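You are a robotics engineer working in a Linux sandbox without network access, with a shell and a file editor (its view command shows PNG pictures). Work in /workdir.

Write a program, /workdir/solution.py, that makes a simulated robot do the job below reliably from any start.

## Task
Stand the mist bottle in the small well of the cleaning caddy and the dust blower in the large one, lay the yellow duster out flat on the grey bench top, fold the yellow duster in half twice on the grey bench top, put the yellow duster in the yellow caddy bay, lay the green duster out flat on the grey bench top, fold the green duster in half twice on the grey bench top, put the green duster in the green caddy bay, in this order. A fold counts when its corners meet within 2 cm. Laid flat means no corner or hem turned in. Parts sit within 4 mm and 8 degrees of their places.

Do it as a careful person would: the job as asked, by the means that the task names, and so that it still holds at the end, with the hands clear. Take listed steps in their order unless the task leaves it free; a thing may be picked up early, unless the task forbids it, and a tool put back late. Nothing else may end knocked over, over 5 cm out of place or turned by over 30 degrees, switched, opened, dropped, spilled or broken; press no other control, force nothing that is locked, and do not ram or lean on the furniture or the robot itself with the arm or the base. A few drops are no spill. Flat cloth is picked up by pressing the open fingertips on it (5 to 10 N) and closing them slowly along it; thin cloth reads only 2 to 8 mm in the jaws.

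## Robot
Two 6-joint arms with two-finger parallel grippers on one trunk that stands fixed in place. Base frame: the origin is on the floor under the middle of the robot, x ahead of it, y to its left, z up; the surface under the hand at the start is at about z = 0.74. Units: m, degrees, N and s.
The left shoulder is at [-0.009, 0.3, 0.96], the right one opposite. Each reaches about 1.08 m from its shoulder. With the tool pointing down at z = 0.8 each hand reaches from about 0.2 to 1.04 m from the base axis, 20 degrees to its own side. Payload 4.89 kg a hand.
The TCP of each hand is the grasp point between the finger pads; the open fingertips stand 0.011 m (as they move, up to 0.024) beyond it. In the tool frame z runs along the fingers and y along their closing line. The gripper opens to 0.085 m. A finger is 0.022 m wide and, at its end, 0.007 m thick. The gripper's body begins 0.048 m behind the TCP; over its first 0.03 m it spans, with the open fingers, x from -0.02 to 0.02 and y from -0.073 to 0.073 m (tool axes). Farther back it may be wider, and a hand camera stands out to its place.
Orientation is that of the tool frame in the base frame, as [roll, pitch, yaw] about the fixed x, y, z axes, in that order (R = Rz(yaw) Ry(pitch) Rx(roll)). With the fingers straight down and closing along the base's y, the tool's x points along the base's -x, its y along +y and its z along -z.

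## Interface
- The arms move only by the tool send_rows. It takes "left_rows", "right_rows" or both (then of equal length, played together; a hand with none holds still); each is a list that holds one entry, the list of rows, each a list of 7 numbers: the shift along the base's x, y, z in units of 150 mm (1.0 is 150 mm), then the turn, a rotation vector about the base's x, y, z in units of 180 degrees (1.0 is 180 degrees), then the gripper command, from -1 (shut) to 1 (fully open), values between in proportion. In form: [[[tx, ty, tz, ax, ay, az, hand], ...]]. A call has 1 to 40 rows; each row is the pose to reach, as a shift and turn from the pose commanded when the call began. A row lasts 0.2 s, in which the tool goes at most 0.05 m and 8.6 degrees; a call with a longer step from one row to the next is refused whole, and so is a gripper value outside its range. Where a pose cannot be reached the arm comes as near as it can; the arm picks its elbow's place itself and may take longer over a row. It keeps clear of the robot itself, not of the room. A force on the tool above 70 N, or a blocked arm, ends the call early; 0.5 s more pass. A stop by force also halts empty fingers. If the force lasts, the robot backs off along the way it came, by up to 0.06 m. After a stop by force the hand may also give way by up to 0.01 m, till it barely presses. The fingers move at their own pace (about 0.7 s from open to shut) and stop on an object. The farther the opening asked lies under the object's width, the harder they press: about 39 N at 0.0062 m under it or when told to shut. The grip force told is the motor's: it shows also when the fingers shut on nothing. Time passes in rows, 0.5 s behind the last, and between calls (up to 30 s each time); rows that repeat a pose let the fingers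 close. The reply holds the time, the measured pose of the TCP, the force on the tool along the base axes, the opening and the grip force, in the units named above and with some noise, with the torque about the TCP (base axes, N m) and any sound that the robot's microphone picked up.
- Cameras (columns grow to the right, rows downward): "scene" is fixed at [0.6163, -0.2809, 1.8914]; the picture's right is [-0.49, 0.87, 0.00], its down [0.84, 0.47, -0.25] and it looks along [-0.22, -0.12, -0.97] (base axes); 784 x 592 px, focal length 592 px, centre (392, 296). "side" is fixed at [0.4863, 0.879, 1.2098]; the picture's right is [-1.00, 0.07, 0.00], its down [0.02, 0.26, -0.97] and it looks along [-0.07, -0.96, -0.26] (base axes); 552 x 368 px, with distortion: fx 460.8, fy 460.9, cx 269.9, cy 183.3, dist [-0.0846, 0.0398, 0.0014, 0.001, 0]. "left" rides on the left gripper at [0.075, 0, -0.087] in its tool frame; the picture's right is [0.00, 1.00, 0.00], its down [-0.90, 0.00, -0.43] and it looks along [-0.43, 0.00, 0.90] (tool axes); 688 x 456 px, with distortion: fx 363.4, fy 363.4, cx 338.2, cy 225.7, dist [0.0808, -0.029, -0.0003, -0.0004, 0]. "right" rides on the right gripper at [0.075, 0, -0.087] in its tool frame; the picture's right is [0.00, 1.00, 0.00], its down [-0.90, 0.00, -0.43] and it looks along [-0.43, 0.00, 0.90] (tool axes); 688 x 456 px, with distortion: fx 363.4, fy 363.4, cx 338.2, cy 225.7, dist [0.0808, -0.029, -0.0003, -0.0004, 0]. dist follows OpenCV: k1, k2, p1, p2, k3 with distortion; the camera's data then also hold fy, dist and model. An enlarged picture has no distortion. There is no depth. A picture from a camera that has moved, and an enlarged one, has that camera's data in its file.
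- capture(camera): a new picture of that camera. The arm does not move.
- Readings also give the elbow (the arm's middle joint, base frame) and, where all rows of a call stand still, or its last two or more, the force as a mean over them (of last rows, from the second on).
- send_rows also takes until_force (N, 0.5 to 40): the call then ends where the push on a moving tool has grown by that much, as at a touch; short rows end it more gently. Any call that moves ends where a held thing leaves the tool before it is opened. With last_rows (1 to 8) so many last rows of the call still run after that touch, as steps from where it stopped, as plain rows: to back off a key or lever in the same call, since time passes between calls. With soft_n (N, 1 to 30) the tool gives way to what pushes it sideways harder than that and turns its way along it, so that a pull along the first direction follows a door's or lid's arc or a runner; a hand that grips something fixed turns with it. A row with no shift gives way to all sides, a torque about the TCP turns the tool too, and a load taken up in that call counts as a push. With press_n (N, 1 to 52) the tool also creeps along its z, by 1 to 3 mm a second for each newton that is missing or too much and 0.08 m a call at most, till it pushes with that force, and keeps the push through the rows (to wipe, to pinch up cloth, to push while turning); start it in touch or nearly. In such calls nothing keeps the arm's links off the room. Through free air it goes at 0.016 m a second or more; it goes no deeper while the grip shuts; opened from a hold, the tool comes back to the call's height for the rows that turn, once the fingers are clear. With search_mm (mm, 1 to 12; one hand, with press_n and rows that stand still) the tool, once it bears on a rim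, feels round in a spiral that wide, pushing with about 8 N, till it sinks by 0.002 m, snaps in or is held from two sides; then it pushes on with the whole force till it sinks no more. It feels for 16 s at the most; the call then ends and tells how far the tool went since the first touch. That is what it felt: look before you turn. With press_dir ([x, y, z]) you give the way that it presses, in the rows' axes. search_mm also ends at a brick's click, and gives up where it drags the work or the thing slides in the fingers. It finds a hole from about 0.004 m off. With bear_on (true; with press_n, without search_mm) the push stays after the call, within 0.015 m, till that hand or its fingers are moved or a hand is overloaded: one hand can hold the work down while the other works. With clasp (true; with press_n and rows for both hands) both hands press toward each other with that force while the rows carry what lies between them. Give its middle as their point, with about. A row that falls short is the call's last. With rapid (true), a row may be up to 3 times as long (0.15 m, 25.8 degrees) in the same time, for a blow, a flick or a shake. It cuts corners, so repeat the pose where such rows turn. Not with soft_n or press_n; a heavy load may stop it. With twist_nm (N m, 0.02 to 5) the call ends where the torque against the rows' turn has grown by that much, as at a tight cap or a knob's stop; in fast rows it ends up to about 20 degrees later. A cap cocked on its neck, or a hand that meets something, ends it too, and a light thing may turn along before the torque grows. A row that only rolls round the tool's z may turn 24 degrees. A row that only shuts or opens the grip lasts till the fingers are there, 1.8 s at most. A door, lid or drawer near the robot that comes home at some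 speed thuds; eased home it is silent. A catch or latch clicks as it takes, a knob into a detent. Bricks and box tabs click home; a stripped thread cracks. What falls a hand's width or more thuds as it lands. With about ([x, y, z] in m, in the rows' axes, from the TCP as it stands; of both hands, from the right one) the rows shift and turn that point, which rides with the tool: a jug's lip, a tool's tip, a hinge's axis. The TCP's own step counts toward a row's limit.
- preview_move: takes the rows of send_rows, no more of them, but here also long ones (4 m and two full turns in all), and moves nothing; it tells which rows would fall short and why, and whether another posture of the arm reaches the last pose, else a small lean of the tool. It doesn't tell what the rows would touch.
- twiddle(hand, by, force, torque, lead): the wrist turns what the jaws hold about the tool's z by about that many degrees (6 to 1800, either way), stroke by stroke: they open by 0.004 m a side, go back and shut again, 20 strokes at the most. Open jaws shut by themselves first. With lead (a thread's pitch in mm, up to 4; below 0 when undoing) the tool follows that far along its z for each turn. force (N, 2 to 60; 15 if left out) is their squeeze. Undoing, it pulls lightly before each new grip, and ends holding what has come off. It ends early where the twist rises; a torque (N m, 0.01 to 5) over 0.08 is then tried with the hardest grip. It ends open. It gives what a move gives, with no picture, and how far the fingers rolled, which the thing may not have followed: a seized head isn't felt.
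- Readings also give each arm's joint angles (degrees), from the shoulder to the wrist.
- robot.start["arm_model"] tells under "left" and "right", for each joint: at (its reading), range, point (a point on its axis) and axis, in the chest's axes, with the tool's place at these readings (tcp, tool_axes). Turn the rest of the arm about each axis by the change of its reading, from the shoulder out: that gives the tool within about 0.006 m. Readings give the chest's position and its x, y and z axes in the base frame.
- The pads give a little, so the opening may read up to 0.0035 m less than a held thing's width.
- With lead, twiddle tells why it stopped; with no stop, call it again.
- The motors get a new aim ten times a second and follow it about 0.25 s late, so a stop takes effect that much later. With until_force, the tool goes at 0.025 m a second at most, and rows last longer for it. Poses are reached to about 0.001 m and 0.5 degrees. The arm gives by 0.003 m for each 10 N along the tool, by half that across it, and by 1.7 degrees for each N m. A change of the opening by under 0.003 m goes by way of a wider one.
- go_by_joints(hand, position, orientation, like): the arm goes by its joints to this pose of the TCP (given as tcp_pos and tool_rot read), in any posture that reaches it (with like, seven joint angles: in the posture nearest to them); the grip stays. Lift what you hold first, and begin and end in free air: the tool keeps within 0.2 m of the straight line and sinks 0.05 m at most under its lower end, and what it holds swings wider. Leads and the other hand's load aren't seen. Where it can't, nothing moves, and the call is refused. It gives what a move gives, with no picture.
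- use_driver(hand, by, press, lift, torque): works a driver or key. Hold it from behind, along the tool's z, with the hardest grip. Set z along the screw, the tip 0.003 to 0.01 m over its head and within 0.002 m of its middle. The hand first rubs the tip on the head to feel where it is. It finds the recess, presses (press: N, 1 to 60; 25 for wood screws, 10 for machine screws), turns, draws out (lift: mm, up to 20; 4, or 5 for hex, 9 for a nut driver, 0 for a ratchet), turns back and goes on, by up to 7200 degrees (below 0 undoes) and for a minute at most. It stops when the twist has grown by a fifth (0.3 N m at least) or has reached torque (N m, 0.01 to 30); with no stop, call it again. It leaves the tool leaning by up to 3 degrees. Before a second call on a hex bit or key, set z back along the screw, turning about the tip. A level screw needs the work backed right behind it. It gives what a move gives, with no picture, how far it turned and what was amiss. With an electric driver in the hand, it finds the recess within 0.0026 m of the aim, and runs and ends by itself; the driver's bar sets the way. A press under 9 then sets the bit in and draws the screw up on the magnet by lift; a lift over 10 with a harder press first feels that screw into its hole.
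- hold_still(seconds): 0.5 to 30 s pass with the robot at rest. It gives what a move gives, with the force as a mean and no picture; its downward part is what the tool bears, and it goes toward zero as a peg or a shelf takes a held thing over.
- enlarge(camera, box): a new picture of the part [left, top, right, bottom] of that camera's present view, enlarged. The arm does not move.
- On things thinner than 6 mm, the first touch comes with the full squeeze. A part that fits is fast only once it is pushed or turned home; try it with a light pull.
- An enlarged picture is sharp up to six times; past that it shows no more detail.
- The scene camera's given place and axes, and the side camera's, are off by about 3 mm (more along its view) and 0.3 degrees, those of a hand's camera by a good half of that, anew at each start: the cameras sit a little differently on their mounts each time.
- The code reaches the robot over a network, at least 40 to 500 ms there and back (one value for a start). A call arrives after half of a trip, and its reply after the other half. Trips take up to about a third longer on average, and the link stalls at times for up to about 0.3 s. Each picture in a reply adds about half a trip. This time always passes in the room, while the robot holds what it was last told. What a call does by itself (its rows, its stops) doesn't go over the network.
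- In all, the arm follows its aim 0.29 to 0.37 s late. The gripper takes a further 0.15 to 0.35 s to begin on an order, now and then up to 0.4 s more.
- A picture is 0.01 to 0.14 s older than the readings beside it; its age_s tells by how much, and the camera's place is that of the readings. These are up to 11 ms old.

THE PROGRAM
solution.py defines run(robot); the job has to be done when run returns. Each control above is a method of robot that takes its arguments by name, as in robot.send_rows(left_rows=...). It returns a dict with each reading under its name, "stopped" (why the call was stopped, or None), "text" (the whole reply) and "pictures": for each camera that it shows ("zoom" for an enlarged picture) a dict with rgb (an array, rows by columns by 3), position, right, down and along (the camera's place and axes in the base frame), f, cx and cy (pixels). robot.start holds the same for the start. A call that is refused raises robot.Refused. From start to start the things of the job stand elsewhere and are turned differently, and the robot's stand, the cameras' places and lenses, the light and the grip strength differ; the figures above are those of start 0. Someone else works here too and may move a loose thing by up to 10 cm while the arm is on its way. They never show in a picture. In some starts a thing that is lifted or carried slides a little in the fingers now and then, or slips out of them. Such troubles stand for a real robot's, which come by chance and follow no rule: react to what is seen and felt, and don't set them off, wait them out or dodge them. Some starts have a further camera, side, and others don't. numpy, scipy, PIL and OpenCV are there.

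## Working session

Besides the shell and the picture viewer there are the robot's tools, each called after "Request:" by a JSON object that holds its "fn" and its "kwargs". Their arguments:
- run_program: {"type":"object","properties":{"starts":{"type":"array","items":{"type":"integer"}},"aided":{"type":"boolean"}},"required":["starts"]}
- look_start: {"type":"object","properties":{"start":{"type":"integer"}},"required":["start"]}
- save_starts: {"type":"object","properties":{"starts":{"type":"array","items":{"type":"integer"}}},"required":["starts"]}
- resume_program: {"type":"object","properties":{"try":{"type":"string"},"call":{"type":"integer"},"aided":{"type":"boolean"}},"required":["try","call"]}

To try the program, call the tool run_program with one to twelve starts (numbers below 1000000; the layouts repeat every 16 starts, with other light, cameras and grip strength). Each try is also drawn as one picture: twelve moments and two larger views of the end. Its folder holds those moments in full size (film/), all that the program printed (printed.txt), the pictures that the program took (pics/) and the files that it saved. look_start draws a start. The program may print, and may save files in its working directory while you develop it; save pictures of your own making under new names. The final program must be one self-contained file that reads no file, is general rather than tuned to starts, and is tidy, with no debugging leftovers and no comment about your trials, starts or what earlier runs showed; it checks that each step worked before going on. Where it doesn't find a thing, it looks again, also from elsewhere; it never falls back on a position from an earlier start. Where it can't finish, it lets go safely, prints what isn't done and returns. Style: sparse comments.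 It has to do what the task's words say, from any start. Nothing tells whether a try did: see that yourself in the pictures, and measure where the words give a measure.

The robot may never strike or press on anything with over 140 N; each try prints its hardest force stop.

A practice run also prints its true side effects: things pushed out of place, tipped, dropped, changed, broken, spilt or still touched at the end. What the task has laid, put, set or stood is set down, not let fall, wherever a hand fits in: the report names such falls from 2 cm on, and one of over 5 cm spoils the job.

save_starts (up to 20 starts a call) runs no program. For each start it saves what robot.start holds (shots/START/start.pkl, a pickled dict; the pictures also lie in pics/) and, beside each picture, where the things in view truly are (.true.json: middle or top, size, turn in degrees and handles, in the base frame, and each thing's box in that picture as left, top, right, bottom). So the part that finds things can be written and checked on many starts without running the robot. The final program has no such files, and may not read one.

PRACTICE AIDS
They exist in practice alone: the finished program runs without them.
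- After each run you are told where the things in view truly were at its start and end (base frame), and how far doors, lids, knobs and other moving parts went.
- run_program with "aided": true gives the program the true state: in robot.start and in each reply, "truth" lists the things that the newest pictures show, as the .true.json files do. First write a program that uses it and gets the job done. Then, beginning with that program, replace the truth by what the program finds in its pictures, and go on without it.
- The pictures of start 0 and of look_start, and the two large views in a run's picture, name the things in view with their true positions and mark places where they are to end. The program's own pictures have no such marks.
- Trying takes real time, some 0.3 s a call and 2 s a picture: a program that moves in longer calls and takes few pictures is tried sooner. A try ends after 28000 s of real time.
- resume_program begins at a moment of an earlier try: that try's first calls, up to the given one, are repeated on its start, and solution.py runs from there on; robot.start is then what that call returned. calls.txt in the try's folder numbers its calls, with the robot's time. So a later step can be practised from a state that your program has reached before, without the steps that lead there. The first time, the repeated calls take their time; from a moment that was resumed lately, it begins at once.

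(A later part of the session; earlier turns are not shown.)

```bash
cd /workdir; cat dev/cloth.py
```

```text
from dbg import *  #D
import itertools  #D
from collections import namedtuple  #D
SIZE = 0.29
P = dict(opening=0.04, foot=0.016, two=False, tilt1=40, tilt2=0)  #D

Stance = namedtuple('Stance', 'cost middle inner yaw lean R balls')


class Mishap(Exception):
    pass


def ramp(x, zero, one):
    return np.clip((x - zero) / (one - zero), 0, 1)


def quadrilateral(xy):
    """The four outermost points, anticlockwise from the far left."""
    hull = cv2.convexHull(xy[:, :2].astype(np.float32))[:, 0].astype(float)
    pick = [int(np.argmax(hull @ way(45 + 90 * k)[:2])) for k in range(4)]
    for k in list(range(4)) * 3:
        d = hull[pick[(k + 1) % 4]] - hull[pick[k - 1]]
        pick[k] = int(np.argmax(hull @ vec(d[1], -d[0])))
    return np.c_[hull[pick], np.zeros(4)]


class Duster(Outline):
    def __init__(self, relief):
        super().__init__(relief)
        self.area = cv2.contourArea(self.xy[:, :2].astype(np.float32))
        self.middle = (self.xy.min(0) + self.xy.max(0)) / 2
        self.quad = quadrilateral(self.xy)
        self.sides = np.linalg.norm(np.roll(self.quad, -1, 0) - self.quad, axis=1)
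        inner = cv2.erode(relief.mask.astype(np.uint8), disc(5)) > 0
        self.top = float(np.percentile(relief.height[inner], 99.5)) if inner.any() else 0.0
        self.corners = {int(i): self.corner(i) for i in self.peaks(35)}

    def hems(self, i):
        runs = [self.xy[self.part(i + 3 * s, 14, s)] for s in (1, -1)]
        return runs, [unit(p[-4:].mean(0) - p[:4].mean(0)) for p in runs]

    def corner(self, i):
        """How much a point of the rim looks like a corner of the cloth: square, thin, with straight hems."""
        runs, ways = self.hems(i)
        angle = np.degrees(np.arccos(np.clip(ways[0] @ ways[1], -1, 1)))
        wobble = max(np.abs((p - p.mean(0)) @ cross(UP, w)).max() for p, w in zip(runs, ways))
        thin = sorted(np.percentile(self.thick[self.part(i, 22, s)], 20) for s in (1, -1))
        return float(ramp(abs(angle - 86), 48, 12) * (0.7 + 0.3 * ramp(wobble, 0.005, 0.002))
                     * (0.2 + 0.45 * ramp(thin[0], 0.012, 0.006) + 0.35 * ramp(thin[1], 0.016, 0.006)))

    def apart(self, i, j):
        return min((i - j) % self.n, (j - i) % self.n) * self.STEP

    def holds(self):
        """Points of the rim worth taking hold of: its corners, and where a hem runs out of sight."""
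        found = dict(self.corners)
        thin = ndimage.minimum_filter1d(self.thick < 0.007, 21, mode='wrap')
        for i in np.flatnonzero(thin & ~(np.roll(thin, 1) & np.roll(thin, -1))):
            if all(self.apart(i, j) > 0.05 for j in found):
                found[int(i)] = 0.0
        return found

    def pairs(self):
        """(promise, i, j) for holding up the rim from point i to point j; best are two neighbouring corners."""
        holds, found = self.holds(), []
        for i, j in itertools.permutations(holds, 2):
            part, d = self.part(i, (j - i) % self.n), norm(self.xy[i] - self.xy[j])
            if d < 0.09 or len(part) > self.n / 2:
                continue
            between = max([q for k, q in holds.items() if k in part[15:-15]], default=0)
            hem = np.mean(ramp(self.thick[part], 0.011, 0.006)) * ramp(d / len(part) / self.STEP, 0.75, 0.93)
            wide = (min(d, SIZE) - 4 * max(0, d - SIZE - 0.008)) / SIZE
            beyond = max(0, cv2.contourArea(self.xy[part, :2].astype(np.float32), True)) / SIZE ** 2
            sure = 0.7 * holds[i] * holds[j] + 0.2 * (holds[i] + holds[j]) - 0.4 * between - 1.5 * beyond
            found.append((sure + wide * (0.7 + 0.6 * hem), i, j))
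        return sorted(found, reverse=True)

    def spots(self, i, opening):
        """Ways to pinch the rim at point i: (middle, way to the inner finger, cost)."""
        _, ways = self.hems(i)
        d = unit(cross(UP, ways[0] - ways[1]))
        sharp = float(ramp(ways[0] @ ways[1], -0.9, -0.3))
        found = []
        for angle in (0, -40, 40):
            u = turn(UP, angle) @ d
            foot = d * (P['foot'] - 0.007 * (1 - sharp))
            middle = self.xy[i] + foot + u * opening / 2
            under = np.array([middle + u * s + cross(UP, u) * t for s in np.linspace(-0.5, 0.65, 8) * opening
                              for t in (-0.006, 0.006)])
            off = 1 - self.relief.covers(under).mean()
            found.append((middle, u, abs(angle) / 100 + 2 * off + 20 * max(0, self.relief.at(under).max() - 0.007)))
        return found

    def run(self, a, b):
        """Points from a to b and the length of cloth up to each."""
        line = np.linspace(a, b, 100)
        line[:, 2] = ndimage.gaussian_filter1d(self.relief.at(line), 1.5)
        return line * XY, np.r_[0, np.cumsum(np.linalg.norm(np.diff(line, axis=0), axis=1))]

    def halfway(self, k, inset):
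        """The middle of side k by length of cloth, this far inside the rim."""
        a, b = self.quad[k], self.quad[(k + 1) % 4]
        along = unit(b - a)
        inward = cross(UP, along)
        line, s = self.run(a + along * 0.004 + inward * 0.02, b - along * 0.004 + inward * 0.02)
        p = line[np.searchsorted(s, s[-1] / 2)] - inward * 0.02
        rim = self.xy[np.abs((self.xy - p) @ along) < 0.012]
        rim = rim[np.linalg.norm(rim - p, axis=1) < 0.05]
        return p + inward * (inset + (np.median((rim - p) @ inward) if len(rim) else 0))


class Hands:
    """Moves that keep clear of the room, and the pinches that work cloth."""

    def __init__(self, arms, boxes):
        self.a, self.boxes = arms, boxes

    def room(self, balls):
        return min(box.gap(balls) for box in self.boxes)

    def clearance(self, ways, start=None):
        start = start or {h: self.a.pose(h) for h in SIDE}
        poses = self.a.rows({h: ways.get(h, []) for h in SIDE}, 0.25, start)
        least = 1.0
        for row in zip(*(poses[h] for h in SIDE)):
            balls = [body(h, p, R, (g + 1) * 0.0425) for h, (p, R, g) in zip(SIDE, row)]
            gaps = gap(*balls) - 0.008, self.room(np.vstack(balls)), *(0.82 - stretch(h, p, R)[0] for h, (p, R, _) in zip(SIDE, row))
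            if min(gaps) < least: self.why = gaps, row[0][0], row[1][0]  #D
            least = min(least, *gaps)
        return least

    def route(self, goals):
        """The clearance and the waypoints of a way to each hand's goals: up first, then round the other arm."""
        best = None
        for aside, height in ((0, 0.84), (0.1, 0.86), (0, 0.95), (0.2, 0.95)):
            ways = {}
            for h, points in goals.items():
                (p, R, _), (q, S, g) = self.a.pose(h), points[0]
                p, step = at(p, max(p[2], height)), vec(0, aside * SIDE[h], 0)
                q = at(q, max(q[2], height)) + step
                ways[h] = [(p, reaching(h, p, R, 0.812)) if p[2] > self.a.pos(h)[2] + 0.005 else (),
                           (p + step, reaching(h, p + step, R, 0.812)) if aside and p[2] < 0.99 else (),
                           (q, reaching(h, q, S, 0.812), g), *(points if norm(q - points[0][0]) > 0.001 else [(), *points[1:]])]
            clear = self.clearance(ways)
            if not best or clear > best[0] + 0.002:
                best = clear, ways
            if clear > 0:
                break
        return best

    def travel(self, goals, **options):
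        clear, ways = self.route(goals)
        if clear < 0: self.clearance(ways); log('TIGHT', self.why)  #D
        stopped = self.a.move(ways, **options)
        short = max(norm(self.a.pos(h) - points[-1][0]) for h, points in goals.items())
        if stopped or short > 0.012:
            raise Mishap(stopped or 'out of reach')

    def stances(self, hand, spots, opening, z=FELT, shift=1):
        """The ways for a hand to stand on any of these spots with both fingertips, cheapest first."""
        found = []
        for p, d, cost in spots:
            for yaw, lean in itertools.product((heading(d) - 90, heading(d) + 90), range(-32, 33, 8)):
                R = down(yaw, lean)
                t, end = touching(p, R, opening, z), touching(p + d * shift * opening / 2, R, 0, z)
                (span, roll), (last, _) = stretch(hand, t + UP * 0.03, R), stretch(hand, end, R)
                if max(span, last) > 0.808 or not -150 < roll < 160:
                    continue
                balls = np.vstack([body(hand, t, R, opening), body(hand, end, R)[:14]])
                if self.room(balls) > 0.002:
                    found.append(Stance(cost + abs(lean) / 60 + abs(wrap(yaw)) / 200, p, d, yaw, lean, R, balls))
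        return sorted(found, key=lambda s: s.cost)

    def plans(self, spots, opening, z=FELT, shift=1):
        """(cost, stance of each hand) for one or two lists of spots, cheapest first."""
        found = []
        for hands in itertools.permutations(SIDE, len(spots)):
            for both in itertools.product(*[self.stances(h, s, opening, z, shift) for h, s in zip(hands, spots)]):
                found.append((sum(s.cost for s in both), dict(zip(hands, both))))
        return (p for p in sorted(found, key=lambda p: p[0]) if len(spots) == 1 or gap(*[s.balls for s in p[1].values()]) > 0.012)

    def rest(self, hand):
        return [(vec(0.62, 0.34 * SIDE[hand], 1.0), down(), 1.0)]

    def above(self, plan, opening, z=FELT):
        goals = {h: self.rest(h) for h in SIDE}
        for h, s in plan.items():
            t = touching(s.middle, s.R, opening, z)
            goals[h] = [(t + UP * 0.04, reaching(h, t + UP * 0.04, s.R, 0.812), jaw(opening)), (t + UP * 0.006, s.R)]
        return goals

    def press(self, hands, force, rows=2, **options):
        self.a.play({h: [self.a.pose(h)] * rows for h in hands}, press_n=force, **options)

    def pinch(self, plan, opening, z=FELT, shift=1, force=7):
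        """Pinch up a pleat; with shift the inner finger stays where it is."""
        a = self.a
        self.travel(self.above(plan, opening, z))
        self.press(plan, force, 3)
        for h in plan: log('pressed', state(a, h))  #D
        a.play({h: [(a.pos(h) + s.inner * shift * opening / 2 * f, a.rot(h), jaw(opening * (1 - f)))
                    for f in np.linspace(0, 1, 2 + int(opening / 0.006))[1:]] for h, s in plan.items()}, press_n=force)
        weak = [h for h in plan if a.now[h + '_finger_force'] < 25]
        if weak:
            a.play({h: [(a.pos(h), a.rot(h), g) for g in (jaw(max(0.0032, a.width(h) + 0.0005)), SHUT)] for h in weak})
        for h in plan: log('pinched', state(a, h))  #D
        self.check(plan)

    def unpinch(self, inner, opening):
        """Press the pleat's foot on the bench and draw it out flat with the outer finger."""
        a = self.a
        self.press(inner, 4)
        a.play({h: [(a.pos(h) - d * opening / 2 * f - a.rot(h)[:, 2] * (tip(opening * f) - tip(0)), a.rot(h), jaw(opening * f))
                    for f in np.linspace(0, 1, 7)[1:]] for h, d in inner.items()}, press_n=4)
        for h in inner: log('unpinched', state(a, h))  #D

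    def holding(self, hand):
        return self.a.grip[hand] == SHUT and self.a.width(hand) > 0.0007

    def check(self, hands, stopped=None):
        if stopped or not all(map(self.holding, hands)):
            raise Mishap(stopped or 'the cloth is not in the fingers')

    def carry(self, *steps, **options):
        self.check(steps[0], self.a.move({h: [s[h] for s in steps] for h in steps[0]}, **options))

    def tips(self, hand):
        return self.a.pos(hand) + self.a.rot(hand)[:, 2] * tip(0)

    @staticmethod
    def held(hand, q, R):
        """A pose like R that puts the shut fingertips at q."""
        for _ in range(2):
            R = reaching(hand, q - R[:, 2] * tip(0), R, 0.808)
        return q - R[:, 2] * tip(0), R, SHUT

    def level(self, hand, q, yaw, lean):
        """A pose with both shut fingertips level on q, leaning as nearly as asked as the arm can."""
        for other in sorted(range(-36, 37, 4), key=lambda x: abs(x - lean)):
            R = down(yaw, other)
            if stretch(hand, touching(q, R, 0, q[2]), R)[0] < 0.803:
                return touching(q, R, 0, q[2]), R, SHUT
        return self.held(hand, q, down(yaw))


class Laundry(Hands):
    """The work on the dusters, done on the clear strip of bench between the caddy and the wall."""

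    def __init__(self, arms, boxes, near, wall, mid):
        super().__init__(arms, boxes)
        self.near, self.wall, self.mid = near, wall, mid
        self.chance = np.random.default_rng(0)
        self.n = 0  #D

    def rest(self, hand):
        return [(vec(0.66, self.mid + 0.34 * SIDE[hand], 1.0), down(), 1.0)]

    def look(self, colour, y=None, half=0.29):
        a, y = self.a, self.mid if y is None else y
        hand = 'right' if y < 0.03 else 'left'
        for x in self.near + np.arange(0.09, -0.03, -0.01):
            spots = [vec(x, y + s * 0.055 * SIDE[hand], 1.135) for s in (-1, 1)]
            R = reaching(hand, spots[0], down())
            view = a.expect(hand, (spots[1], R))
            if view.project(vec(self.near - 0.025, y, TOP))[1] < len(view.rgb):
                break
        grid = Grid((self.near - 0.03, y - half), (self.wall + 0.02, y + half), 0.0008)
        frame = [vec(x, y + s * half, TOP) for x in (self.near - 0.025, self.wall + 0.015) for s in (-0.9, 0.9)]
        self.travel({hand: [(spots[1], R, 1.0)], OTHER[hand]: self.rest(OTHER[hand])}, hold=2)
        first = a.zoom(hand, frame)
        a.move({hand: [(spots[0], R)]}, hold=2)
        second = a.zoom(hand, frame)
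        relief = Relief(first, second, grid, colour)
        self.n += 1; self.name = f'L{self.n:02d}'; self.last = relief  #D
        pickle.dump((first.data, second.data, grid, colour), open(self.name + '.pkl', 'wb')); save(self.name + '.png', draw(relief))  #D
        if relief.mask.sum() * grid.res ** 2 < 0.003:
            raise Mishap('the duster is out of sight')
        v = Duster(relief)
        log('look', self.name, hand, 'area', v.area / SIZE ** 2, 'sides', v.sides, 'top', v.top, 'corners', sorted(v.corners.values())[::-1][:5])  #D
        return v

    def mark(self, v, text, plan=None):  #D
        marks = [('l', v.xy[k], v.xy[k] - v.inward[k] * 0.004, (0, 255, 0)) for k in range(0, v.n, 3) if v.thick[k] < 0.007]  #D
        marks += [('t', v.xy[i], f'{q:.1f}') for i, q in v.corners.items() if q > 0.1]  #D
        marks += [('l', s.middle - s.inner * 0.02, s.middle + s.inner * 0.02, (255, 0, 255) if h == 'left' else (0, 255, 255)) for h, s in (plan or {}).items()]  #D
        save(self.name + '.png', draw(v.relief, marks + [('T', v.relief.grid.high - vec(0.035, 0.02), text)]))  #D

    def trail(self, hand, inner, opening, length=0.38):
        """Hang what one hand holds and draw it out along the bench."""
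        a = self.a
        R, here = a.rot(hand), self.tips(hand)
        s = -np.sign(R[:, 1] @ inner)
        x = self.near + 0.17
        top = vec(x, self.mid - 0.2 * s, TOP + length)
        half = SIDE[hand] * (stretch(hand, a.pos(hand), R)[1] - stretch(hand, a.pos(hand), down())[1]) / 2
        self.carry(*[{hand: self.held(hand, q, S)} for q, S in (
            (here + UP * 0.05, R), (at(here * 0.6 + top * 0.4, TOP + 0.8 * length), down(half)), (top, down()),
            (vec(x, self.mid + 0.15 * s, TOP + 0.03), down()), (vec(x, self.mid + 0.18 * s, FELT + 0.006), down()))])
        if abs(a.rot(hand)[2, 1]) < 0.04:
            self.unpinch({hand: vec(0, -s, 0)}, opening)
        else:
            a.move({hand: [(None, None, jaw(opening))]})

    def abreast(self, plan, centre, d, spin, rest=0):
        """Poses that hold the pinches d apart across the bench, once turned by spin less rest."""
        return {h: self.held(h, centre + way(90 - rest) * SIDE[h] * d / 2, turn(UP, spin - rest) @ s.R) for h, s in plan.items()}

    def lifting(self, plan, opening):
        """The turn, the distance between the pinches and the steps that hang the cloth between both hands."""
        left, right = (at(plan[h].middle + plan[h].inner * opening / 2, FELT) for h in SIDE)
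        spin, d, centre = wrap(90 - heading(left - right)), norm(left - right), (left + right) / 2
        top = vec(self.near + 0.1, self.mid, TOP + 0.33)
        steps = [self.abreast(plan, centre + UP * 0.04, d, spin, spin)]
        steps += [self.abreast(plan, centre + (top - centre) * vec(f, f, min(1, 1.5 * f)), d, spin, spin * (1 - f))
                  for f in (0.25, 0.5, 0.75, 1)]
        return spin, top, steps

    def choose(self, v, opening):
        """The best two-handed hold that the arms can take and lift: (plan, whether it is laid away from the robot)."""
        best = None
        options = [(promise + 0.12 * self.chance.random(), i, j) for promise, i, j in v.pairs()]
        for promise, i, j in sorted(options, reverse=True)[:6]:
            if best and promise < best[0]:
                break
            out, tried = cross(unit(v.xy[j] - v.xy[i]), UP), 0
            for cost, plan in self.plans([v.spots(i, opening), v.spots(j, opening)], opening):
                spin = wrap(90 - heading(plan['left'].middle - plan['right'].middle))
                if abs(spin) > 115 or not all(-150 < 20 + SIDE[h] * (wrap(s.yaw) + spin) < 160 for h, s in plan.items()):
                    continue
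                away = (turn(UP, spin) @ out)[0] > 0
                worth = promise - 0.15 * cost - abs(spin) / 1500 - 0.06 * (not away)
                tried += 1
                if tried > 12:
                    break
                if best and worth < best[0]:
                    continue
                steps = self.lifting(plan, opening)[2]
                if (self.clearance({h: [s[h] for s in steps] for h in SIDE}, steps[0]) > 0
                        and self.route(self.above(plan, opening))[0] > 0):
                    best = worth, plan, away
            log('option', promise, v.xy[i][:2], v.xy[j][:2], tried, best and best[0])  #D
        return best and best[1:]

    def spread(self, plan, away, opening):
        """Hang what both hands hold, draw it taut, and lay it down with the held side leading."""
        a = self.a
        spin, top, steps = self.lifting(plan, opening)
        self.carry(*steps, speed=0.2)
        if (a.force('right') - a.force('left'))[1] < 4:
            a.move({h: [pose] for h, pose in self.abreast(plan, top, 0.38, spin).items()}, speed=0.025, until_force=2.5)
        d, pull = norm(self.tips('left') - self.tips('right')), (a.force('right') - a.force('left'))[1] / 2
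        log('taut', d, 'pull', pull, 'spin', spin, 'away', away, a.width('left'), a.width('right'))  #D
        self.check(SIDE)
        d -= 0.003 + max(pull, 0) * 0.001
        inner = {h: turn(UP, spin) @ s.inner for h, s in plan.items()}
        ahead = 1 if away else -1
        foot = 0.022 + opening * max(abs(u[0]) for u in inner.values())
        x0, x1 = (self.near - 0.05, self.wall - 0.02 - foot) if away else (self.wall - 0.03, self.near + foot)
        steps = [self.abreast(plan, vec(x, self.mid, TOP + z), d, spin)
                 for x, z in ((x0, 0.33), (x0, 0.29), (x1 - 0.03 * ahead, 0.035), (x1, 0.012))]
        level = {h: self.level(h, vec(x1, self.mid + SIDE[h] * d / 2, FELT + 0.006), s.yaw + spin, s.lean) for h, s in plan.items()}
        opened = {h: (p - inner[h] * opening / 2, R, jaw(opening)) for h, (p, R, _) in level.items()}
        neat = (max(abs(R[2, 1]) for _, R, _ in level.values()) < 0.04
                and self.clearance({h: [level[h], opened[h]] for h in SIDE}, steps[2]) > 0)
        self.carry(*steps[:3], level if neat else steps[3], speed=0.2)
        log('laid', neat, state(a, 'left'), state(a, 'right'))  #D
        if neat:
            self.unpinch(inner, opening)
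        else:
            a.move({h: [(None, None, jaw(0.025))] for h in SIDE})

    def shake_out(self, v):
        opening = P['opening']
        choice = self.choose(v, opening)
        if choice:
            self.mark(v, 'spread', choice[0])  #D
            self.pinch(choice[0], opening)
            return self.spread(*choice, opening)
        holds = v.holds()
        for i in sorted(holds, key=lambda i: -holds[i] - 3 * norm(v.xy[i] - v.middle) - 0.3 * self.chance.random()):
            for _, plan in self.plans([v.spots(i, opening)], opening):
                (hand, stance), = plan.items()
                self.mark(v, 'trail', plan)  #D
                self.pinch(plan, opening)
                return self.trail(hand, stance.inner, opening)
        raise Mishap('no hold within reach')

    def draw_out(self, v, k):
        """Press on both ends of side k and slide them apart."""
        a = self.a
        p, q = v.quad[k], v.quad[(k + 1) % 4]
        along, slack = unit(q - p), SIZE - v.sides[k] + 0.008
        inward = cross(UP, along)
        ends = np.array([p + along * 0.016 + inward * 0.018, q - along * 0.016 + inward * 0.018])
        goals = ends + np.outer((-0.5, 0.5), along) * slack
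        goals[:, 0] += max(0, self.near + 0.03 - goals[:, 0].min()) - max(0, goals[:, 0].max() - self.wall + 0.035)
        spots = [[(e, way(heading(along) + x), 0) for x in (0, 90)] for e in ends]
        for _, plan in itertools.islice(self.plans(spots, 0.0), 20):
            above = self.above(plan, 0.0)
            slide = {h: (goals - ends)[int(norm(s.middle - ends[1]) < 1e-6)] for h, s in plan.items()}
            start = {h: (*above[h][-1], SHUT) for h in SIDE}
            if self.clearance({h: [(start[h][0] + slide[h],)] for h in SIDE}, start) > 0 and self.route(above)[0] > 0:
                self.mark(v, f'draw {k}', plan)  #D
                self.travel(above)
                self.press(plan, 4, press_dir=[0, 0, -1])
                a.move({h: [(a.pos(h) + slide[h],)] for h in SIDE}, speed=0.025, press_n=4, press_dir=[0, 0, -1])
                log('drawn', k, slack, state(a, 'left'), state(a, 'right'))  #D
                return True
        log('cannot draw', k)  #D
        return False

    def flat(self, v):
        return v.area > 0.94 * SIZE ** 2 and v.sides.min() > SIZE - 0.013 and v.top < 0.018

    def flatten(self, colour, tries=14):
        drawn = 0
        for _ in range(tries):
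            try:
                v = self.look(colour)
                if self.flat(v):
                    return v
                if v.area > 0.8 * SIZE ** 2 and v.sides.min() > SIZE - 0.06 and drawn < 3:
                    drawn += 1
                    k = int(np.argmin(v.sides))
                    if sum(self.draw_out(v, j) for j in (k, (k + 2) % 4) if j == k or v.sides[j] < SIZE - 0.01):
                        continue
                drawn = 0
                self.shake_out(v)
            except Mishap as e:
                log('MISHAP', e, state(self.a, 'left'), state(self.a, 'right'))  #D
                self.let_go()
            if time.time() - T0 > P.get('limit', 1e9): break  #D

    def let_go(self):
        """Set down on the strip whatever cloth the hands still hold."""
        a = self.a
        holding = [h for h in SIDE if self.holding(h)]
        raised = [h for h in holding if self.tips(h)[2] > TOP + 0.03]
        if len(raised) == 1:
            a.move(self.route({OTHER[raised[0]]: self.rest(OTHER[raised[0]])})[1])
            self.trail(raised[0], a.rot(raised[0])[:, 1] * SIDE[raised[0]], 0.04)
        else:
            a.move({h: [self.held(h, at(self.tips(h), TOP + 0.02), a.rot(h)) if h in raised else (), (None, None, jaw(0.03))] for h in SIDE})

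    def laying(self, plan, spine, ahead, length, tilt, z=TOP):
        """The steps that lift a pinched fold, let it hang, and lay it down with its spine leading."""
        middle = sum(s.middle for s in plan.values()) / len(plan)
        steps = [{h: self.held(h, at(s.middle, TOP + length + 0.015), s.R) for h, s in plan.items()}]
        for back, up, f in ((length + 0.02, length + 0.015, 0), (length + 0.01, length - 0.02, 0), (0.025, 0.03, 0.8), (0, 0.012, 1)):
            T = turn(cross(UP, ahead), tilt * f)
            steps.append({h: self.held(h, at(spine + s.middle - middle - ahead * back, z + up), T @ s.R) for h, s in plan.items()})
        return steps

    def lay(self, steps, ahead, tilt):
        a = self.a
        self.carry(steps[0], speed=0.1)
        P.get('peek', lambda: 0)()  #D
        self.carry(*steps[1:], speed=0.1)
        for h in steps[0]: log('laid', state(a, h))  #D
        lift = np.sin(np.radians(tilt))
        a.move({h: [(a.pos(h) + UP * 0.012 * lift, None, jaw(0.028))] for h in steps[0]}, speed=0.1)
        a.move({h: [(a.pos(h) + UP * 0.03 + ahead * 0.04 * lift,)] for h in steps[0]}, speed=0.1)

    def fold(self, v, k, hands, spine, ahead, tilt, opening=0.04):
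        """Pinch the line from the middle of side k to the middle of the opposite one, and lay it down as the spine."""
        ends = [v.halfway(j, 0.014) for j in (k, k + 2)]
        across = unit(cross(UP, ends[0] - ends[1]))
        ahead = across * np.sign(across @ ahead)
        spots = [[(p, across, 0)] for p in (ends if hands == 2 else [sum(ends) / 2])]
        for _, plan in itertools.islice(self.plans(spots, opening, shift=0), 60):
            steps = self.laying(plan, spine, ahead, SIZE / 2 - opening / 2, tilt)
            start = {h: steps[0].get(h, self.rest(h)[0]) for h in SIDE}
            if self.clearance({h: [s[h] for s in steps] for h in plan}, start) > 0 and self.route(self.above(plan, opening))[0] > 0:
                self.mark(v, 'fold', plan)  #D
                self.pinch(plan, opening, shift=0, force=9)
                return self.lay(steps, ahead, tilt)
        raise Mishap('the fold is out of reach')

    def stow(self, v, bay):
        spine = v.halfway(2, 0.0)
        inner = cross(UP, unit(v.quad[3] - v.quad[2]))
        opening = 0.065
        plan = next(p for _, p in self.plans([[(spine + inner * 0.02, inner, 0)]], opening, FELT + 0.006) if 'right' in p)
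        self.mark(v, 'stow', plan)  #D
        self.pinch(plan, opening, FELT + 0.006, force=9)
        a = self.a
        here = self.tips('right')
        self.carry({'right': self.held('right', at(here, TOP + 0.17), a.rot('right'))}, speed=0.1)
        P.get('peek', lambda: 0)()  #D
        self.carry({'right': self.held('right', at(bay + vec(0, 0.06, 0), TOP + 0.17), down())}, speed=0.15)
        there = {'right': plan['right']._replace(middle=bay + vec(0, 0.06, 0), R=down())}
        self.lay(self.laying(there, bay - vec(0, 0.045, 0), vec(0, -1, 0), 0.115, P['tilt2'], TOP + 0.008)[1:], vec(0, -1, 0), P['tilt2'])


def setup(robot):  #D
    import glob  #D
    T = {}  #D
    for f in glob.glob(f'/workdir/shots/{start_no() % 16}/pics/*.true.json'):  #D
        for t in json.load(open(f))['things']: T[t['name']] = t  #D
    for t in robot.start.get('truth', []): T[t['name']] = t  #D
    cx, cy, _ = T['grey bench top']['top']; tub = T['cloth tub']  #D
    boxes = [Box((cx + 0.89, 0), (1, 3), 0, 3), Box(tub['centre'], tub['size'][:2], tub['yaw'], 0.79), Box((cx - 0.138, cy + 0.559), (0.45, 0.29), 0, 0.815), Box((cx - 0.16, cy + 0.072), (0.39, 0.27), 0, 0.766)]  #D
    return Laundry(Arms(robot), boxes, cx + 0.035, cx + 0.39, min(0.0, cy + 0.23)), T  #D


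def from_tub(w, m):  #D
    a = w.a  #D
    R = reaching('right', at(m, 0.92), reaching('right', at(m, 0.77), down()))  #D
    w.travel({'left': w.rest('left'), 'right': [(at(m, 0.92), R, jaw(0.07)), (at(m, 0.775),)]})  #D
    a.play({'right': [(at(m, 0.768), R, jaw(0.07))] * 4}, press_n=7)  #D
    a.play({'right': [(a.pos('right'), R, jaw(0.07 * (1 - f))) for f in np.linspace(0, 1, 12)[1:]]}, press_n=7)  #D
    log('tub', state(a, 'right'))  #D
    if a.now['right_finger_force'] < 25: a.play({'right': [(a.pos('right'), a.rot('right'), g) for g in (jaw(max(0.0032, a.width('right') + 0.0005)), SHUT)]})  #D
    x = w.near + 0.17  #D
    w.carry(*[{'right': w.held('right', q, down())} for q in (at(m, 0.84), at(m, 1.1), vec(x, -0.3, 1.06), vec(x, -0.2, 1.0), vec(x, 0.06, 0.77), vec(x, 0.10, 0.755))])  #D
    a.move({'right': [(None, None, jaw(0.07))]})  #D
```

```bash
cd /workdir; cat dev/dbg.py dev/fake.py dev/seq.py solution.py
```

```text
import sys,os,re,time,json,pickle
sys.path.insert(0,'/workdir/dev')
from lib import *
import lib
_f=None; T0=time.time(); CALLS=[0]; NOW=[0.0]
def start_no():
    m=re.search(r'start(\d+)',os.getcwd()); return int(m.group(1)) if m else 0
def fmt(x):
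    if isinstance(x,np.ndarray): return np.array2string(x,precision=3,suppress_small=True,separator=',').replace(' ','').replace('\n','')
    if isinstance(x,(float,np.floating)): return f'{x:.4g}'
    if isinstance(x,(list,tuple)): return '('+' '.join(map(fmt,x))+')'
    if isinstance(x,dict): return '{'+' '.join(f'{k}:{fmt(v)}' for k,v in x.items())+'}'
    return str(x)
def log(*a):
    global _f
    if _f is None: _f=open('log.txt','a')
    print(f'[{NOW[0]:.0f}|{time.time()-T0:.0f}|c{CALLS[0]}]',*map(fmt,a),file=_f,flush=True)
KNOWN=('time_s','left_','right_','chest','left joints allow','right joints allow')
TRUTH=[None]
def note(self,r):
    CALLS[0]+=1
    if 'truth' in r: TRUTH[0]=r['truth']
    if 'left_tcp_pos' in r:
        self.now=r; NOW[0]=r['time_s']
        for l in r['text'].split('\n'):
            if not l.startswith(KNOWN) and 'as much as was asked' not in l and l.strip(): log('   note:',l[:200])
    return r
lib.Arms.note=note
def thing(name,truth=None):
    return next((t for t in (truth or TRUTH[0] or []) if t['name']==name),None)
def state(a,h):
    r=a.now; return f"{h} {r[h+'_tcp_pos']} {r[h+'_tool_rot']} F{r.get(h+'_mean force',r[h+'_force'])} w={r[h+'_grip_width']} ff={r[h+'_finger_force']}"
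def save(name,rgb): cv2.imwrite(name,rgb[...,::-1])
def load(f):
    d=json.load(open(f[:-4]+'.json')); d['rgb']=cv2.imread(f)[...,::-1].copy(); return Picture(d)
def draw(r,marks=(),top=0.03,ticks=True):
    col=cv2.applyColorMap(np.clip(r.height/top*255,0,255).astype(np.uint8),cv2.COLORMAP_TURBO)[...,::-1].copy()
    col[~r.sure]=col[~r.sure]//2; col[~r.mask]=0
    im=r.rgb.copy(); g=r.grid
    if ticks:
        for x in np.arange(0,1.2,0.05):
            for y in np.arange(-1,1,0.05):
                u=g.cell(vec(x,y)).astype(int); cv2.circle(im,tuple(map(int,u)),1,(255,0,0),-1)
                if abs(x)<1e-6: cv2.putText(im,f'{y:.2f}',(int(u[0])-14,12),0,0.35,(255,0,0))
                if abs(y)<1e-6: cv2.putText(im,f'{x:.2f}',(2,int(u[1])+4),0,0.35,(255,0,0))
    for m in marks:
        if m[0]=='o': cv2.circle(im,tuple(map(int,g.cell(m[1]))),5,m[2],1)
        if m[0]=='l': cv2.line(im,tuple(map(int,g.cell(m[1]))),tuple(map(int,g.cell(m[2]))),m[3],2)
        if m[0]=='t': cv2.putText(im,m[2],tuple(map(int,g.cell(m[1]))),0,0.7,(0,0,255),2)
        if m[0]=='T': cv2.putText(im,m[2],tuple(map(int,g.cell(m[1]))),0,0.9,(0,0,255),2)
    return np.hstack([im,col])

def guarded(f):
    def run(robot):
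        try: f(robot)
        except Exception:
            import traceback
            log('CRASH',traceback.format_exc())
            if os.environ.get('FAKE'): raise
            print('crash, see log')
    return run

def peeker(robot,a):
    n=[0]
    def peek(points=None):
        cam='side' if 'side' in robot.start['pictures'] else 'scene'
        pic=Picture(robot.start['pictures'][cam]); c=at(a.pos('right')+vec(0,0.04,0),0.84) if points is None else points
        uv=pic.project(c); H,W=pic.rgb.shape[:2]; w=0.22*pic.f[0]/norm(c-pic.pos); h=w*H/W
        m=np.clip(uv,[w,h],[W-w,H-h]); box=[int(x) for x in (m[0]-w,m[1]-h,m[0]+w,m[1]+h)]
        n[0]+=1; save(f'P{n[0]:02d}.png',a.note(robot.enlarge(camera=cam,box=box))['pictures']['zoom']['rgb'])
    return peek
"""Kinematic stand-in for smoke tests: python3 dev/fake.py layout"""
import sys,os,pickle,json,glob,runpy,copy
sys.path.insert(0,'/workdir/dev'); os.environ['FAKE']='1'
from lib import *
L=int(sys.argv[1]); d=f'/tmp/fake/000_start{L}'; os.system(f'rm -rf {d}; mkdir -p {d}'); os.chdir(d)
class Refused(Exception): pass
class Fake:
    Refused=Refused
    def __init__(s):
        s.start=pickle.load(open(f'/workdir/shots/{L%16}/start.pkl','rb')); T={}
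        for f in glob.glob(f'/workdir/shots/{L%16}/pics/*.true.json'):
            for t in json.load(open(f))['things']: T[t['name']]=t
        s.start['truth']=list(T.values()); s.cx=T['grey bench top']['top'][0]
        s.p={h:np.array(s.start[h+'_tcp_pos']) for h in SIDE}; s.R={h:Rot.from_euler('xyz',s.start[h+'_tool_rot'],degrees=True).as_matrix() for h in SIDE}
        s.start['pictures']={k:v for k,v in s.start['pictures'].items()}
        s.w={h:0.085 for h in SIDE}; s.t=0; s.k=0; s.rng=np.random.default_rng(L)
        s.tex=blur(s.rng.normal(size=(1500,1500)).astype(np.float32),1.2)*0.15+1
    def reply(s,**kw):
        r={'stopped':None,'text':'','time_s':s.t,'pictures':{}}
        for h in SIDE:
            r.update({h+'_tcp_pos':s.p[h].round(4).tolist(),h+'_tool_rot':Rot.from_matrix(s.R[h]).as_euler('xyz',degrees=True).round(1).tolist(),h+'_force':[0,0,0],h+'_moment':[0,0,0],h+'_grip_width':max(s.w[h],0.003),h+'_finger_force':40*(s.w[h]<0.003)})
        return {**r,**kw}
    def send_rows(s,left_rows=None,right_rows=None,**kw):
        json.dumps([left_rows,right_rows,kw]); n=set()
        for h,rows in (('left',left_rows),('right',right_rows)):
            if not rows: continue
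            rows=np.array(rows[0]); n.add(len(rows)); assert 1<=len(rows)<=40 and np.abs(rows[:,6]).max()<=1
            full=np.vstack([np.zeros(7),rows]); k=3 if kw.get('rapid') else 1
            assert np.linalg.norm(np.diff(full[:,:3],axis=0),axis=1).max()*0.15<=0.0501*k,'step'
            rs=Rot.from_rotvec(full[:,3:6]*np.pi); assert np.degrees((rs[1:]*rs[:-1].inv()).magnitude()).max()<=8.61*k,'turn'
            if kw.get('until_force'): rows=rows[:max(1,len(rows)//6)]
            for r in rows:
                p=s.p[h]+r[:3]*0.15; R=Rot.from_rotvec(r[3:6]*np.pi).as_matrix()@s.R[h]; sp,ro=stretch(h,p,R)
                if sp>0.82 or abs(ro)>175: print('  far',h,p.round(3),round(sp,3),round(ro)); break
            r=rows[-1]; s.p[h]=s.p[h]+r[:3]*0.15; s.R[h]=Rot.from_rotvec(r[3:6]*np.pi).as_matrix()@s.R[h]; s.w[h]=(r[6]+1)*0.0425
        assert len(n)==1; s.t+=0.7+0.2*n.pop()
        g=gap(*[body(h,s.p[h],s.R[h],s.w[h]) for h in SIDE])
        if g<0: print('  arms close',g,s.p)
        if kw.get('press_n'): s.k+=1
        return s.reply()
    def hold_still(s,seconds): s.t+=seconds; return s.reply()
    def pic(s,c,box=None):
        if c not in SIDE: return s.start['pictures'][c]
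        R=s.R[c]; d=dict(position=s.p[c]+R@vec(.075,0,-.087),right=R@vec(0,1,0),down=R@unit(vec(-.9,0,-.43)),along=R@unit(vec(-.43,0,.9)),f=363.4,cx=338.2,cy=225.7,rgb=None)
        if box:
            k=688/(box[2]-box[0]); d.update(f=363.4*k,cx=(338.2-box[0])*k,cy=(225.7-box[1])*k)
        uv=np.stack(np.meshgrid(np.arange(688.),np.arange(456.)),-1); P=Picture(d).onto(uv,0.743)
        rng=np.random.default_rng(L*100+s.k); q=np.array([[-1,-1],[1,-1],[1,1],[-1,1]])*0.145
        q=q*(1-rng.random((4,1))*rng.choice([0.03,0.15,0.3,0.7]))+vec(s.cx+0.21,-0.02)
        cell=lambda p:(np.asarray(p)[...,:2]+vec(0,1))*750
        m=np.zeros((1500,1500),np.uint8); cv2.fillPoly(m,[cell(q).astype(np.int32)],1)
        u=cell(P).astype(np.float32); T=cv2.remap(s.tex*m,u[...,0],u[...,1],1)[...,None]
        d['rgb']=np.clip(np.where(T>0.4,T*vec(190,160,40),150),0,255).astype(np.uint8); return d
    def capture(s,camera): return s.reply(pictures={camera:s.pic(camera)})
    def enlarge(s,camera,box): json.dumps(box); return s.reply(pictures={'zoom':s.pic(camera,box)})
f=Fake(); runpy.run_path('/workdir/solution.py')['run'](f); print('ok',L,round(f.t))
import sys,glob,cv2,numpy as np,re
# seq.py run starts|all cols [both] [from:to]   (one row per start, cropped)
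run=sys.argv[1]; ds=sorted(glob.glob(f'/workdir/runs/{run}_start*'),key=lambda d:int(re.findall(r'\d+',d)[-1]))
if sys.argv[2]!='all': ds=[f'/workdir/runs/{run}_start{s}' for s in sys.argv[2].split(',')]
cols=int(sys.argv[3]); both='both' in sys.argv; sl=slice(None); w=min(1990//cols,560)
for x in sys.argv[4:]:
    if ':' in x: sl=slice(*[int(v) if v else None for v in x.split(':')])
rows=[]; ims=[]
for d in ds:
    for f in sorted(glob.glob(d+'/L*.png'))[sl]:
        im=cv2.imread(f); W=im.shape[1]//2; c=max(0,(W-580)//2)
        a,b=im[:,c:W-c],im[:,W+c:2*W-c]
        if 'crop' in sys.argv:
            ys,xs=np.nonzero(im[:,W:].max(2)); m=(int((xs.min()+xs.max())/2),int((ys.min()+ys.max())/2)); n=int(max(np.ptp(xs),np.ptp(ys)*580/506))+50
            a,b=[cv2.getRectSubPix(np.ascontiguousarray(x),(n,n*506//580),m) for x in (im[:,:W],im[:,W:])]
        im=np.vstack([a,b]) if both else a
        im=cv2.resize(im,(w,int(w*506/580)*(1+both)),interpolation=cv2.INTER_AREA)
        cv2.putText(im,d.split('start')[1]+' '+f.split('/')[-1][:-4],(4,im.shape[0]-5),0,0.45,(255,255,255),1); ims.append(im)
    if 'pack' not in sys.argv: ims+=[im*0]*(-len(ims)%cols) if ims else []
ims+=[ims[0]*0]*(-len(ims)%cols)
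cv2.imwrite('/tmp/m.png',np.vstack([np.hstack(ims[i:i+cols]) for i in range(0,len(ims),cols)]))
import sys; sys.path.insert(0,'/workdir/dev')
from cloth import *
@guarded
def run(robot):
    w,T=setup(robot); S=start_no(); a=w.a
    k=[0,3,4,12,13,1,11,15,16,19,20,29].index(S)
    P.update(opening=(0.035,0.05)[k%2],foot=(0.015,0.024)[k//2%2],tilt1=40,tilt2=(0,0,35)[k%3],two=k//4%2==0 if k<8 else k%2==0,limit=1000,peek=peeker(robot,a))
    log({k:v for k,v in P.items() if k!='peek'})
    from_tub(w,np.array(T['yellow duster']['centre']))
    v=w.flatten('yellow',9)
    if v is None:
        v=w.look('yellow')
        if v.area<0.8*SIZE**2: return
    w.fold(v,0,2,vec(w.near+0.1,w.mid,0),vec(-1,0,0),P['tilt1'])
    v=w.look('yellow')
    try: w.fold(v,1,1+P['two'],vec(w.near+0.14,w.mid-0.1,0),vec(0,-1,0),P['tilt2'])
    except Mishap as e:
        log('MISHAP',e)
        if 'reach' not in str(e): raise
        w.fold(v,1,1,vec(w.near+0.14,w.mid-0.1,0),vec(0,-1,0),P['tilt2'])
    v=w.look('yellow')
    bay=at(T['yellow caddy bay']['top'],0)
    w.stow(v,bay)
    w.travel({'right':[(at(bay-vec(0.03,0,0),1.0),down(),1.0)]},hold=2)
    save('B.png',a.see('right').rgb)
```

```bash
cd /workdir; python3 dev/seq.py 014 0,16,20,3 9 crop; grep -h "taut\|MISHAP" runs/014_start{0,16,20,3}/log.txt | cut -c1-130
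```

```text
[45|145|c16] taut 0.1621 pull 2.6 spin -72.45 away False 0.0023 0.0015
[72|204|c27] MISHAP the cloth is not in the fingers left [0.7824, 0.077, 1.0909] [179.8, 0.1, 65.1] F[0.1, -1.2, 0.5] w=0.0029 ff=
[108|283|c40] taut 0.1853 pull 1.85 spin 0.218 away False 0.0023 0.0025
[138|349|c53] taut 0.1841 pull 1.9 spin -42.23 away True 0.0034 0.0022
[160|392|c63] MISHAP the cloth is not in the fingers left [0.8196, 0.1227, 0.7653] [179.7, 0.3, -148.5] F[0.0, 2.0, 6.5] w=0.0003 
[181|437|c73] taut 0.2217 pull 1.05 spin 3.355 away False 0.0016 0.0024
[209|500|c86] taut 0.2224 pull 2.45 spin -1.338 away False 0.0018 0.0023
[237|572|c99] taut 0.2308 pull 1.9 spin 1.451 away False 0.0019 0.0018
[261|624|c110] MISHAP the cloth is not in the fingers left [0.7506, -0.1024, 0.7674] [-179.9, 24.3, 138.0] F[-1.28, -0.85, 7.73] w
[40|137|c15] taut 0.07568 pull 0.9 spin -38.59 away False 0.0023 0.0034
[68|210|c27] taut 0.2239 pull 1.65 spin -87.19 away False 0.0018 0.0022
[95|266|c39] taut 0.221 pull 0.25 spin -8.901 away True 0.0021 0.0017
[170|387|c75] taut 0.2408 pull -0.1 spin -0.07433 away False 0.0007 0.002
[170|387|c75] MISHAP the cloth is not in the fingers left [0.7835, 0.1203, 1.0914] [180.0, 0.0, -138.1] F[-0.6, -0.2, -0.2] w=0.00
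[196|437|c86] MISHAP the cloth is not in the fingers left [0.9102, 0.1287, 0.7662] [179.8, 0.2, 116.1] F[0.16, -0.12, 1.63] w=0.0 
[220|494|c97] taut 0.1711 pull 0.4 spin -46.15 away False 0.0017 0.0032
[43|140|c15] taut 0.1367 pull 2.1 spin -26.75 away True 0.0048 0.0014
[70|211|c27] taut 0.1896 pull 2.5 spin -48.49 away False 0.0026 0.0004
[70|211|c27] MISHAP the cloth is not in the fingers left [0.7824, 0.0951, 1.0906] [179.9, 0.0, -159.9] F[1.0, -2.9, -0.1] w=0.0026
[103|287|c40] taut 0.2541 pull 1.85 spin 29.84 away True 0.0033 0.0024
[130|346|c51] MISHAP the cloth is not in the fingers left [0.9487, 0.1186, 0.7703] [179.8, 8.6, -177.1] F[0.07, 0.17, 2.22] w=0.00
[153|398|c62] taut 0.1625 pull 1.7 spin -52.05 away False 0.0018 0.0031
[180|464|c74] taut 0.1522 pull 1.65 spin -7.756 away False 0.002 0.004
[210|535|c87] taut 0.1845 pull 1.4 spin 84.78 away False 0.0023 0.0018
[238|593|c100] taut 0.2089 pull 1.2 spin 0.1841 away False 0.0018 0.0017
[266|649|c112] taut 0.2155 pull 2.75 spin -0.4622 away False 0.0022 0.0013
[270|662|c113] MISHAP stopped in row 18 (right hand): the held thing left the tool; the commanded pose is now the measured one lef
[47|145|c15] taut 0.3154 pull 1.7 spin 7.81 away False 0.0078 0.0084
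[76|240|c26] taut 0.1774 pull 1.95 spin -48.98 away True 0.0027 0.0015
[104|302|c38] taut 0.1487 pull 1.75 spin 5.811 away True 0.0036 0.003
[135|372|c50] taut 0.184 pull 1.9 spin -97.38 away False 0.0026 0.0027
[164|442|c62] taut 0.1837 pull 1.8 spin -14.12 away False 0.0035 0.0029
[196|520|c75] taut 0.1296 pull 1.7 spin -8.624 away False 0.003 0.0029
[226|598|c87] taut 0.1983 pull 2.7 spin -30.52 away True 0.0041 0.0045
[255|665|c100] taut 0.1225 pull 1.2 spin 36.94 away False 0.0024 0.0024
[284|729|c113] taut 0.09651 pull 2.6 spin -87.04 away False 0.003 0.0033
```

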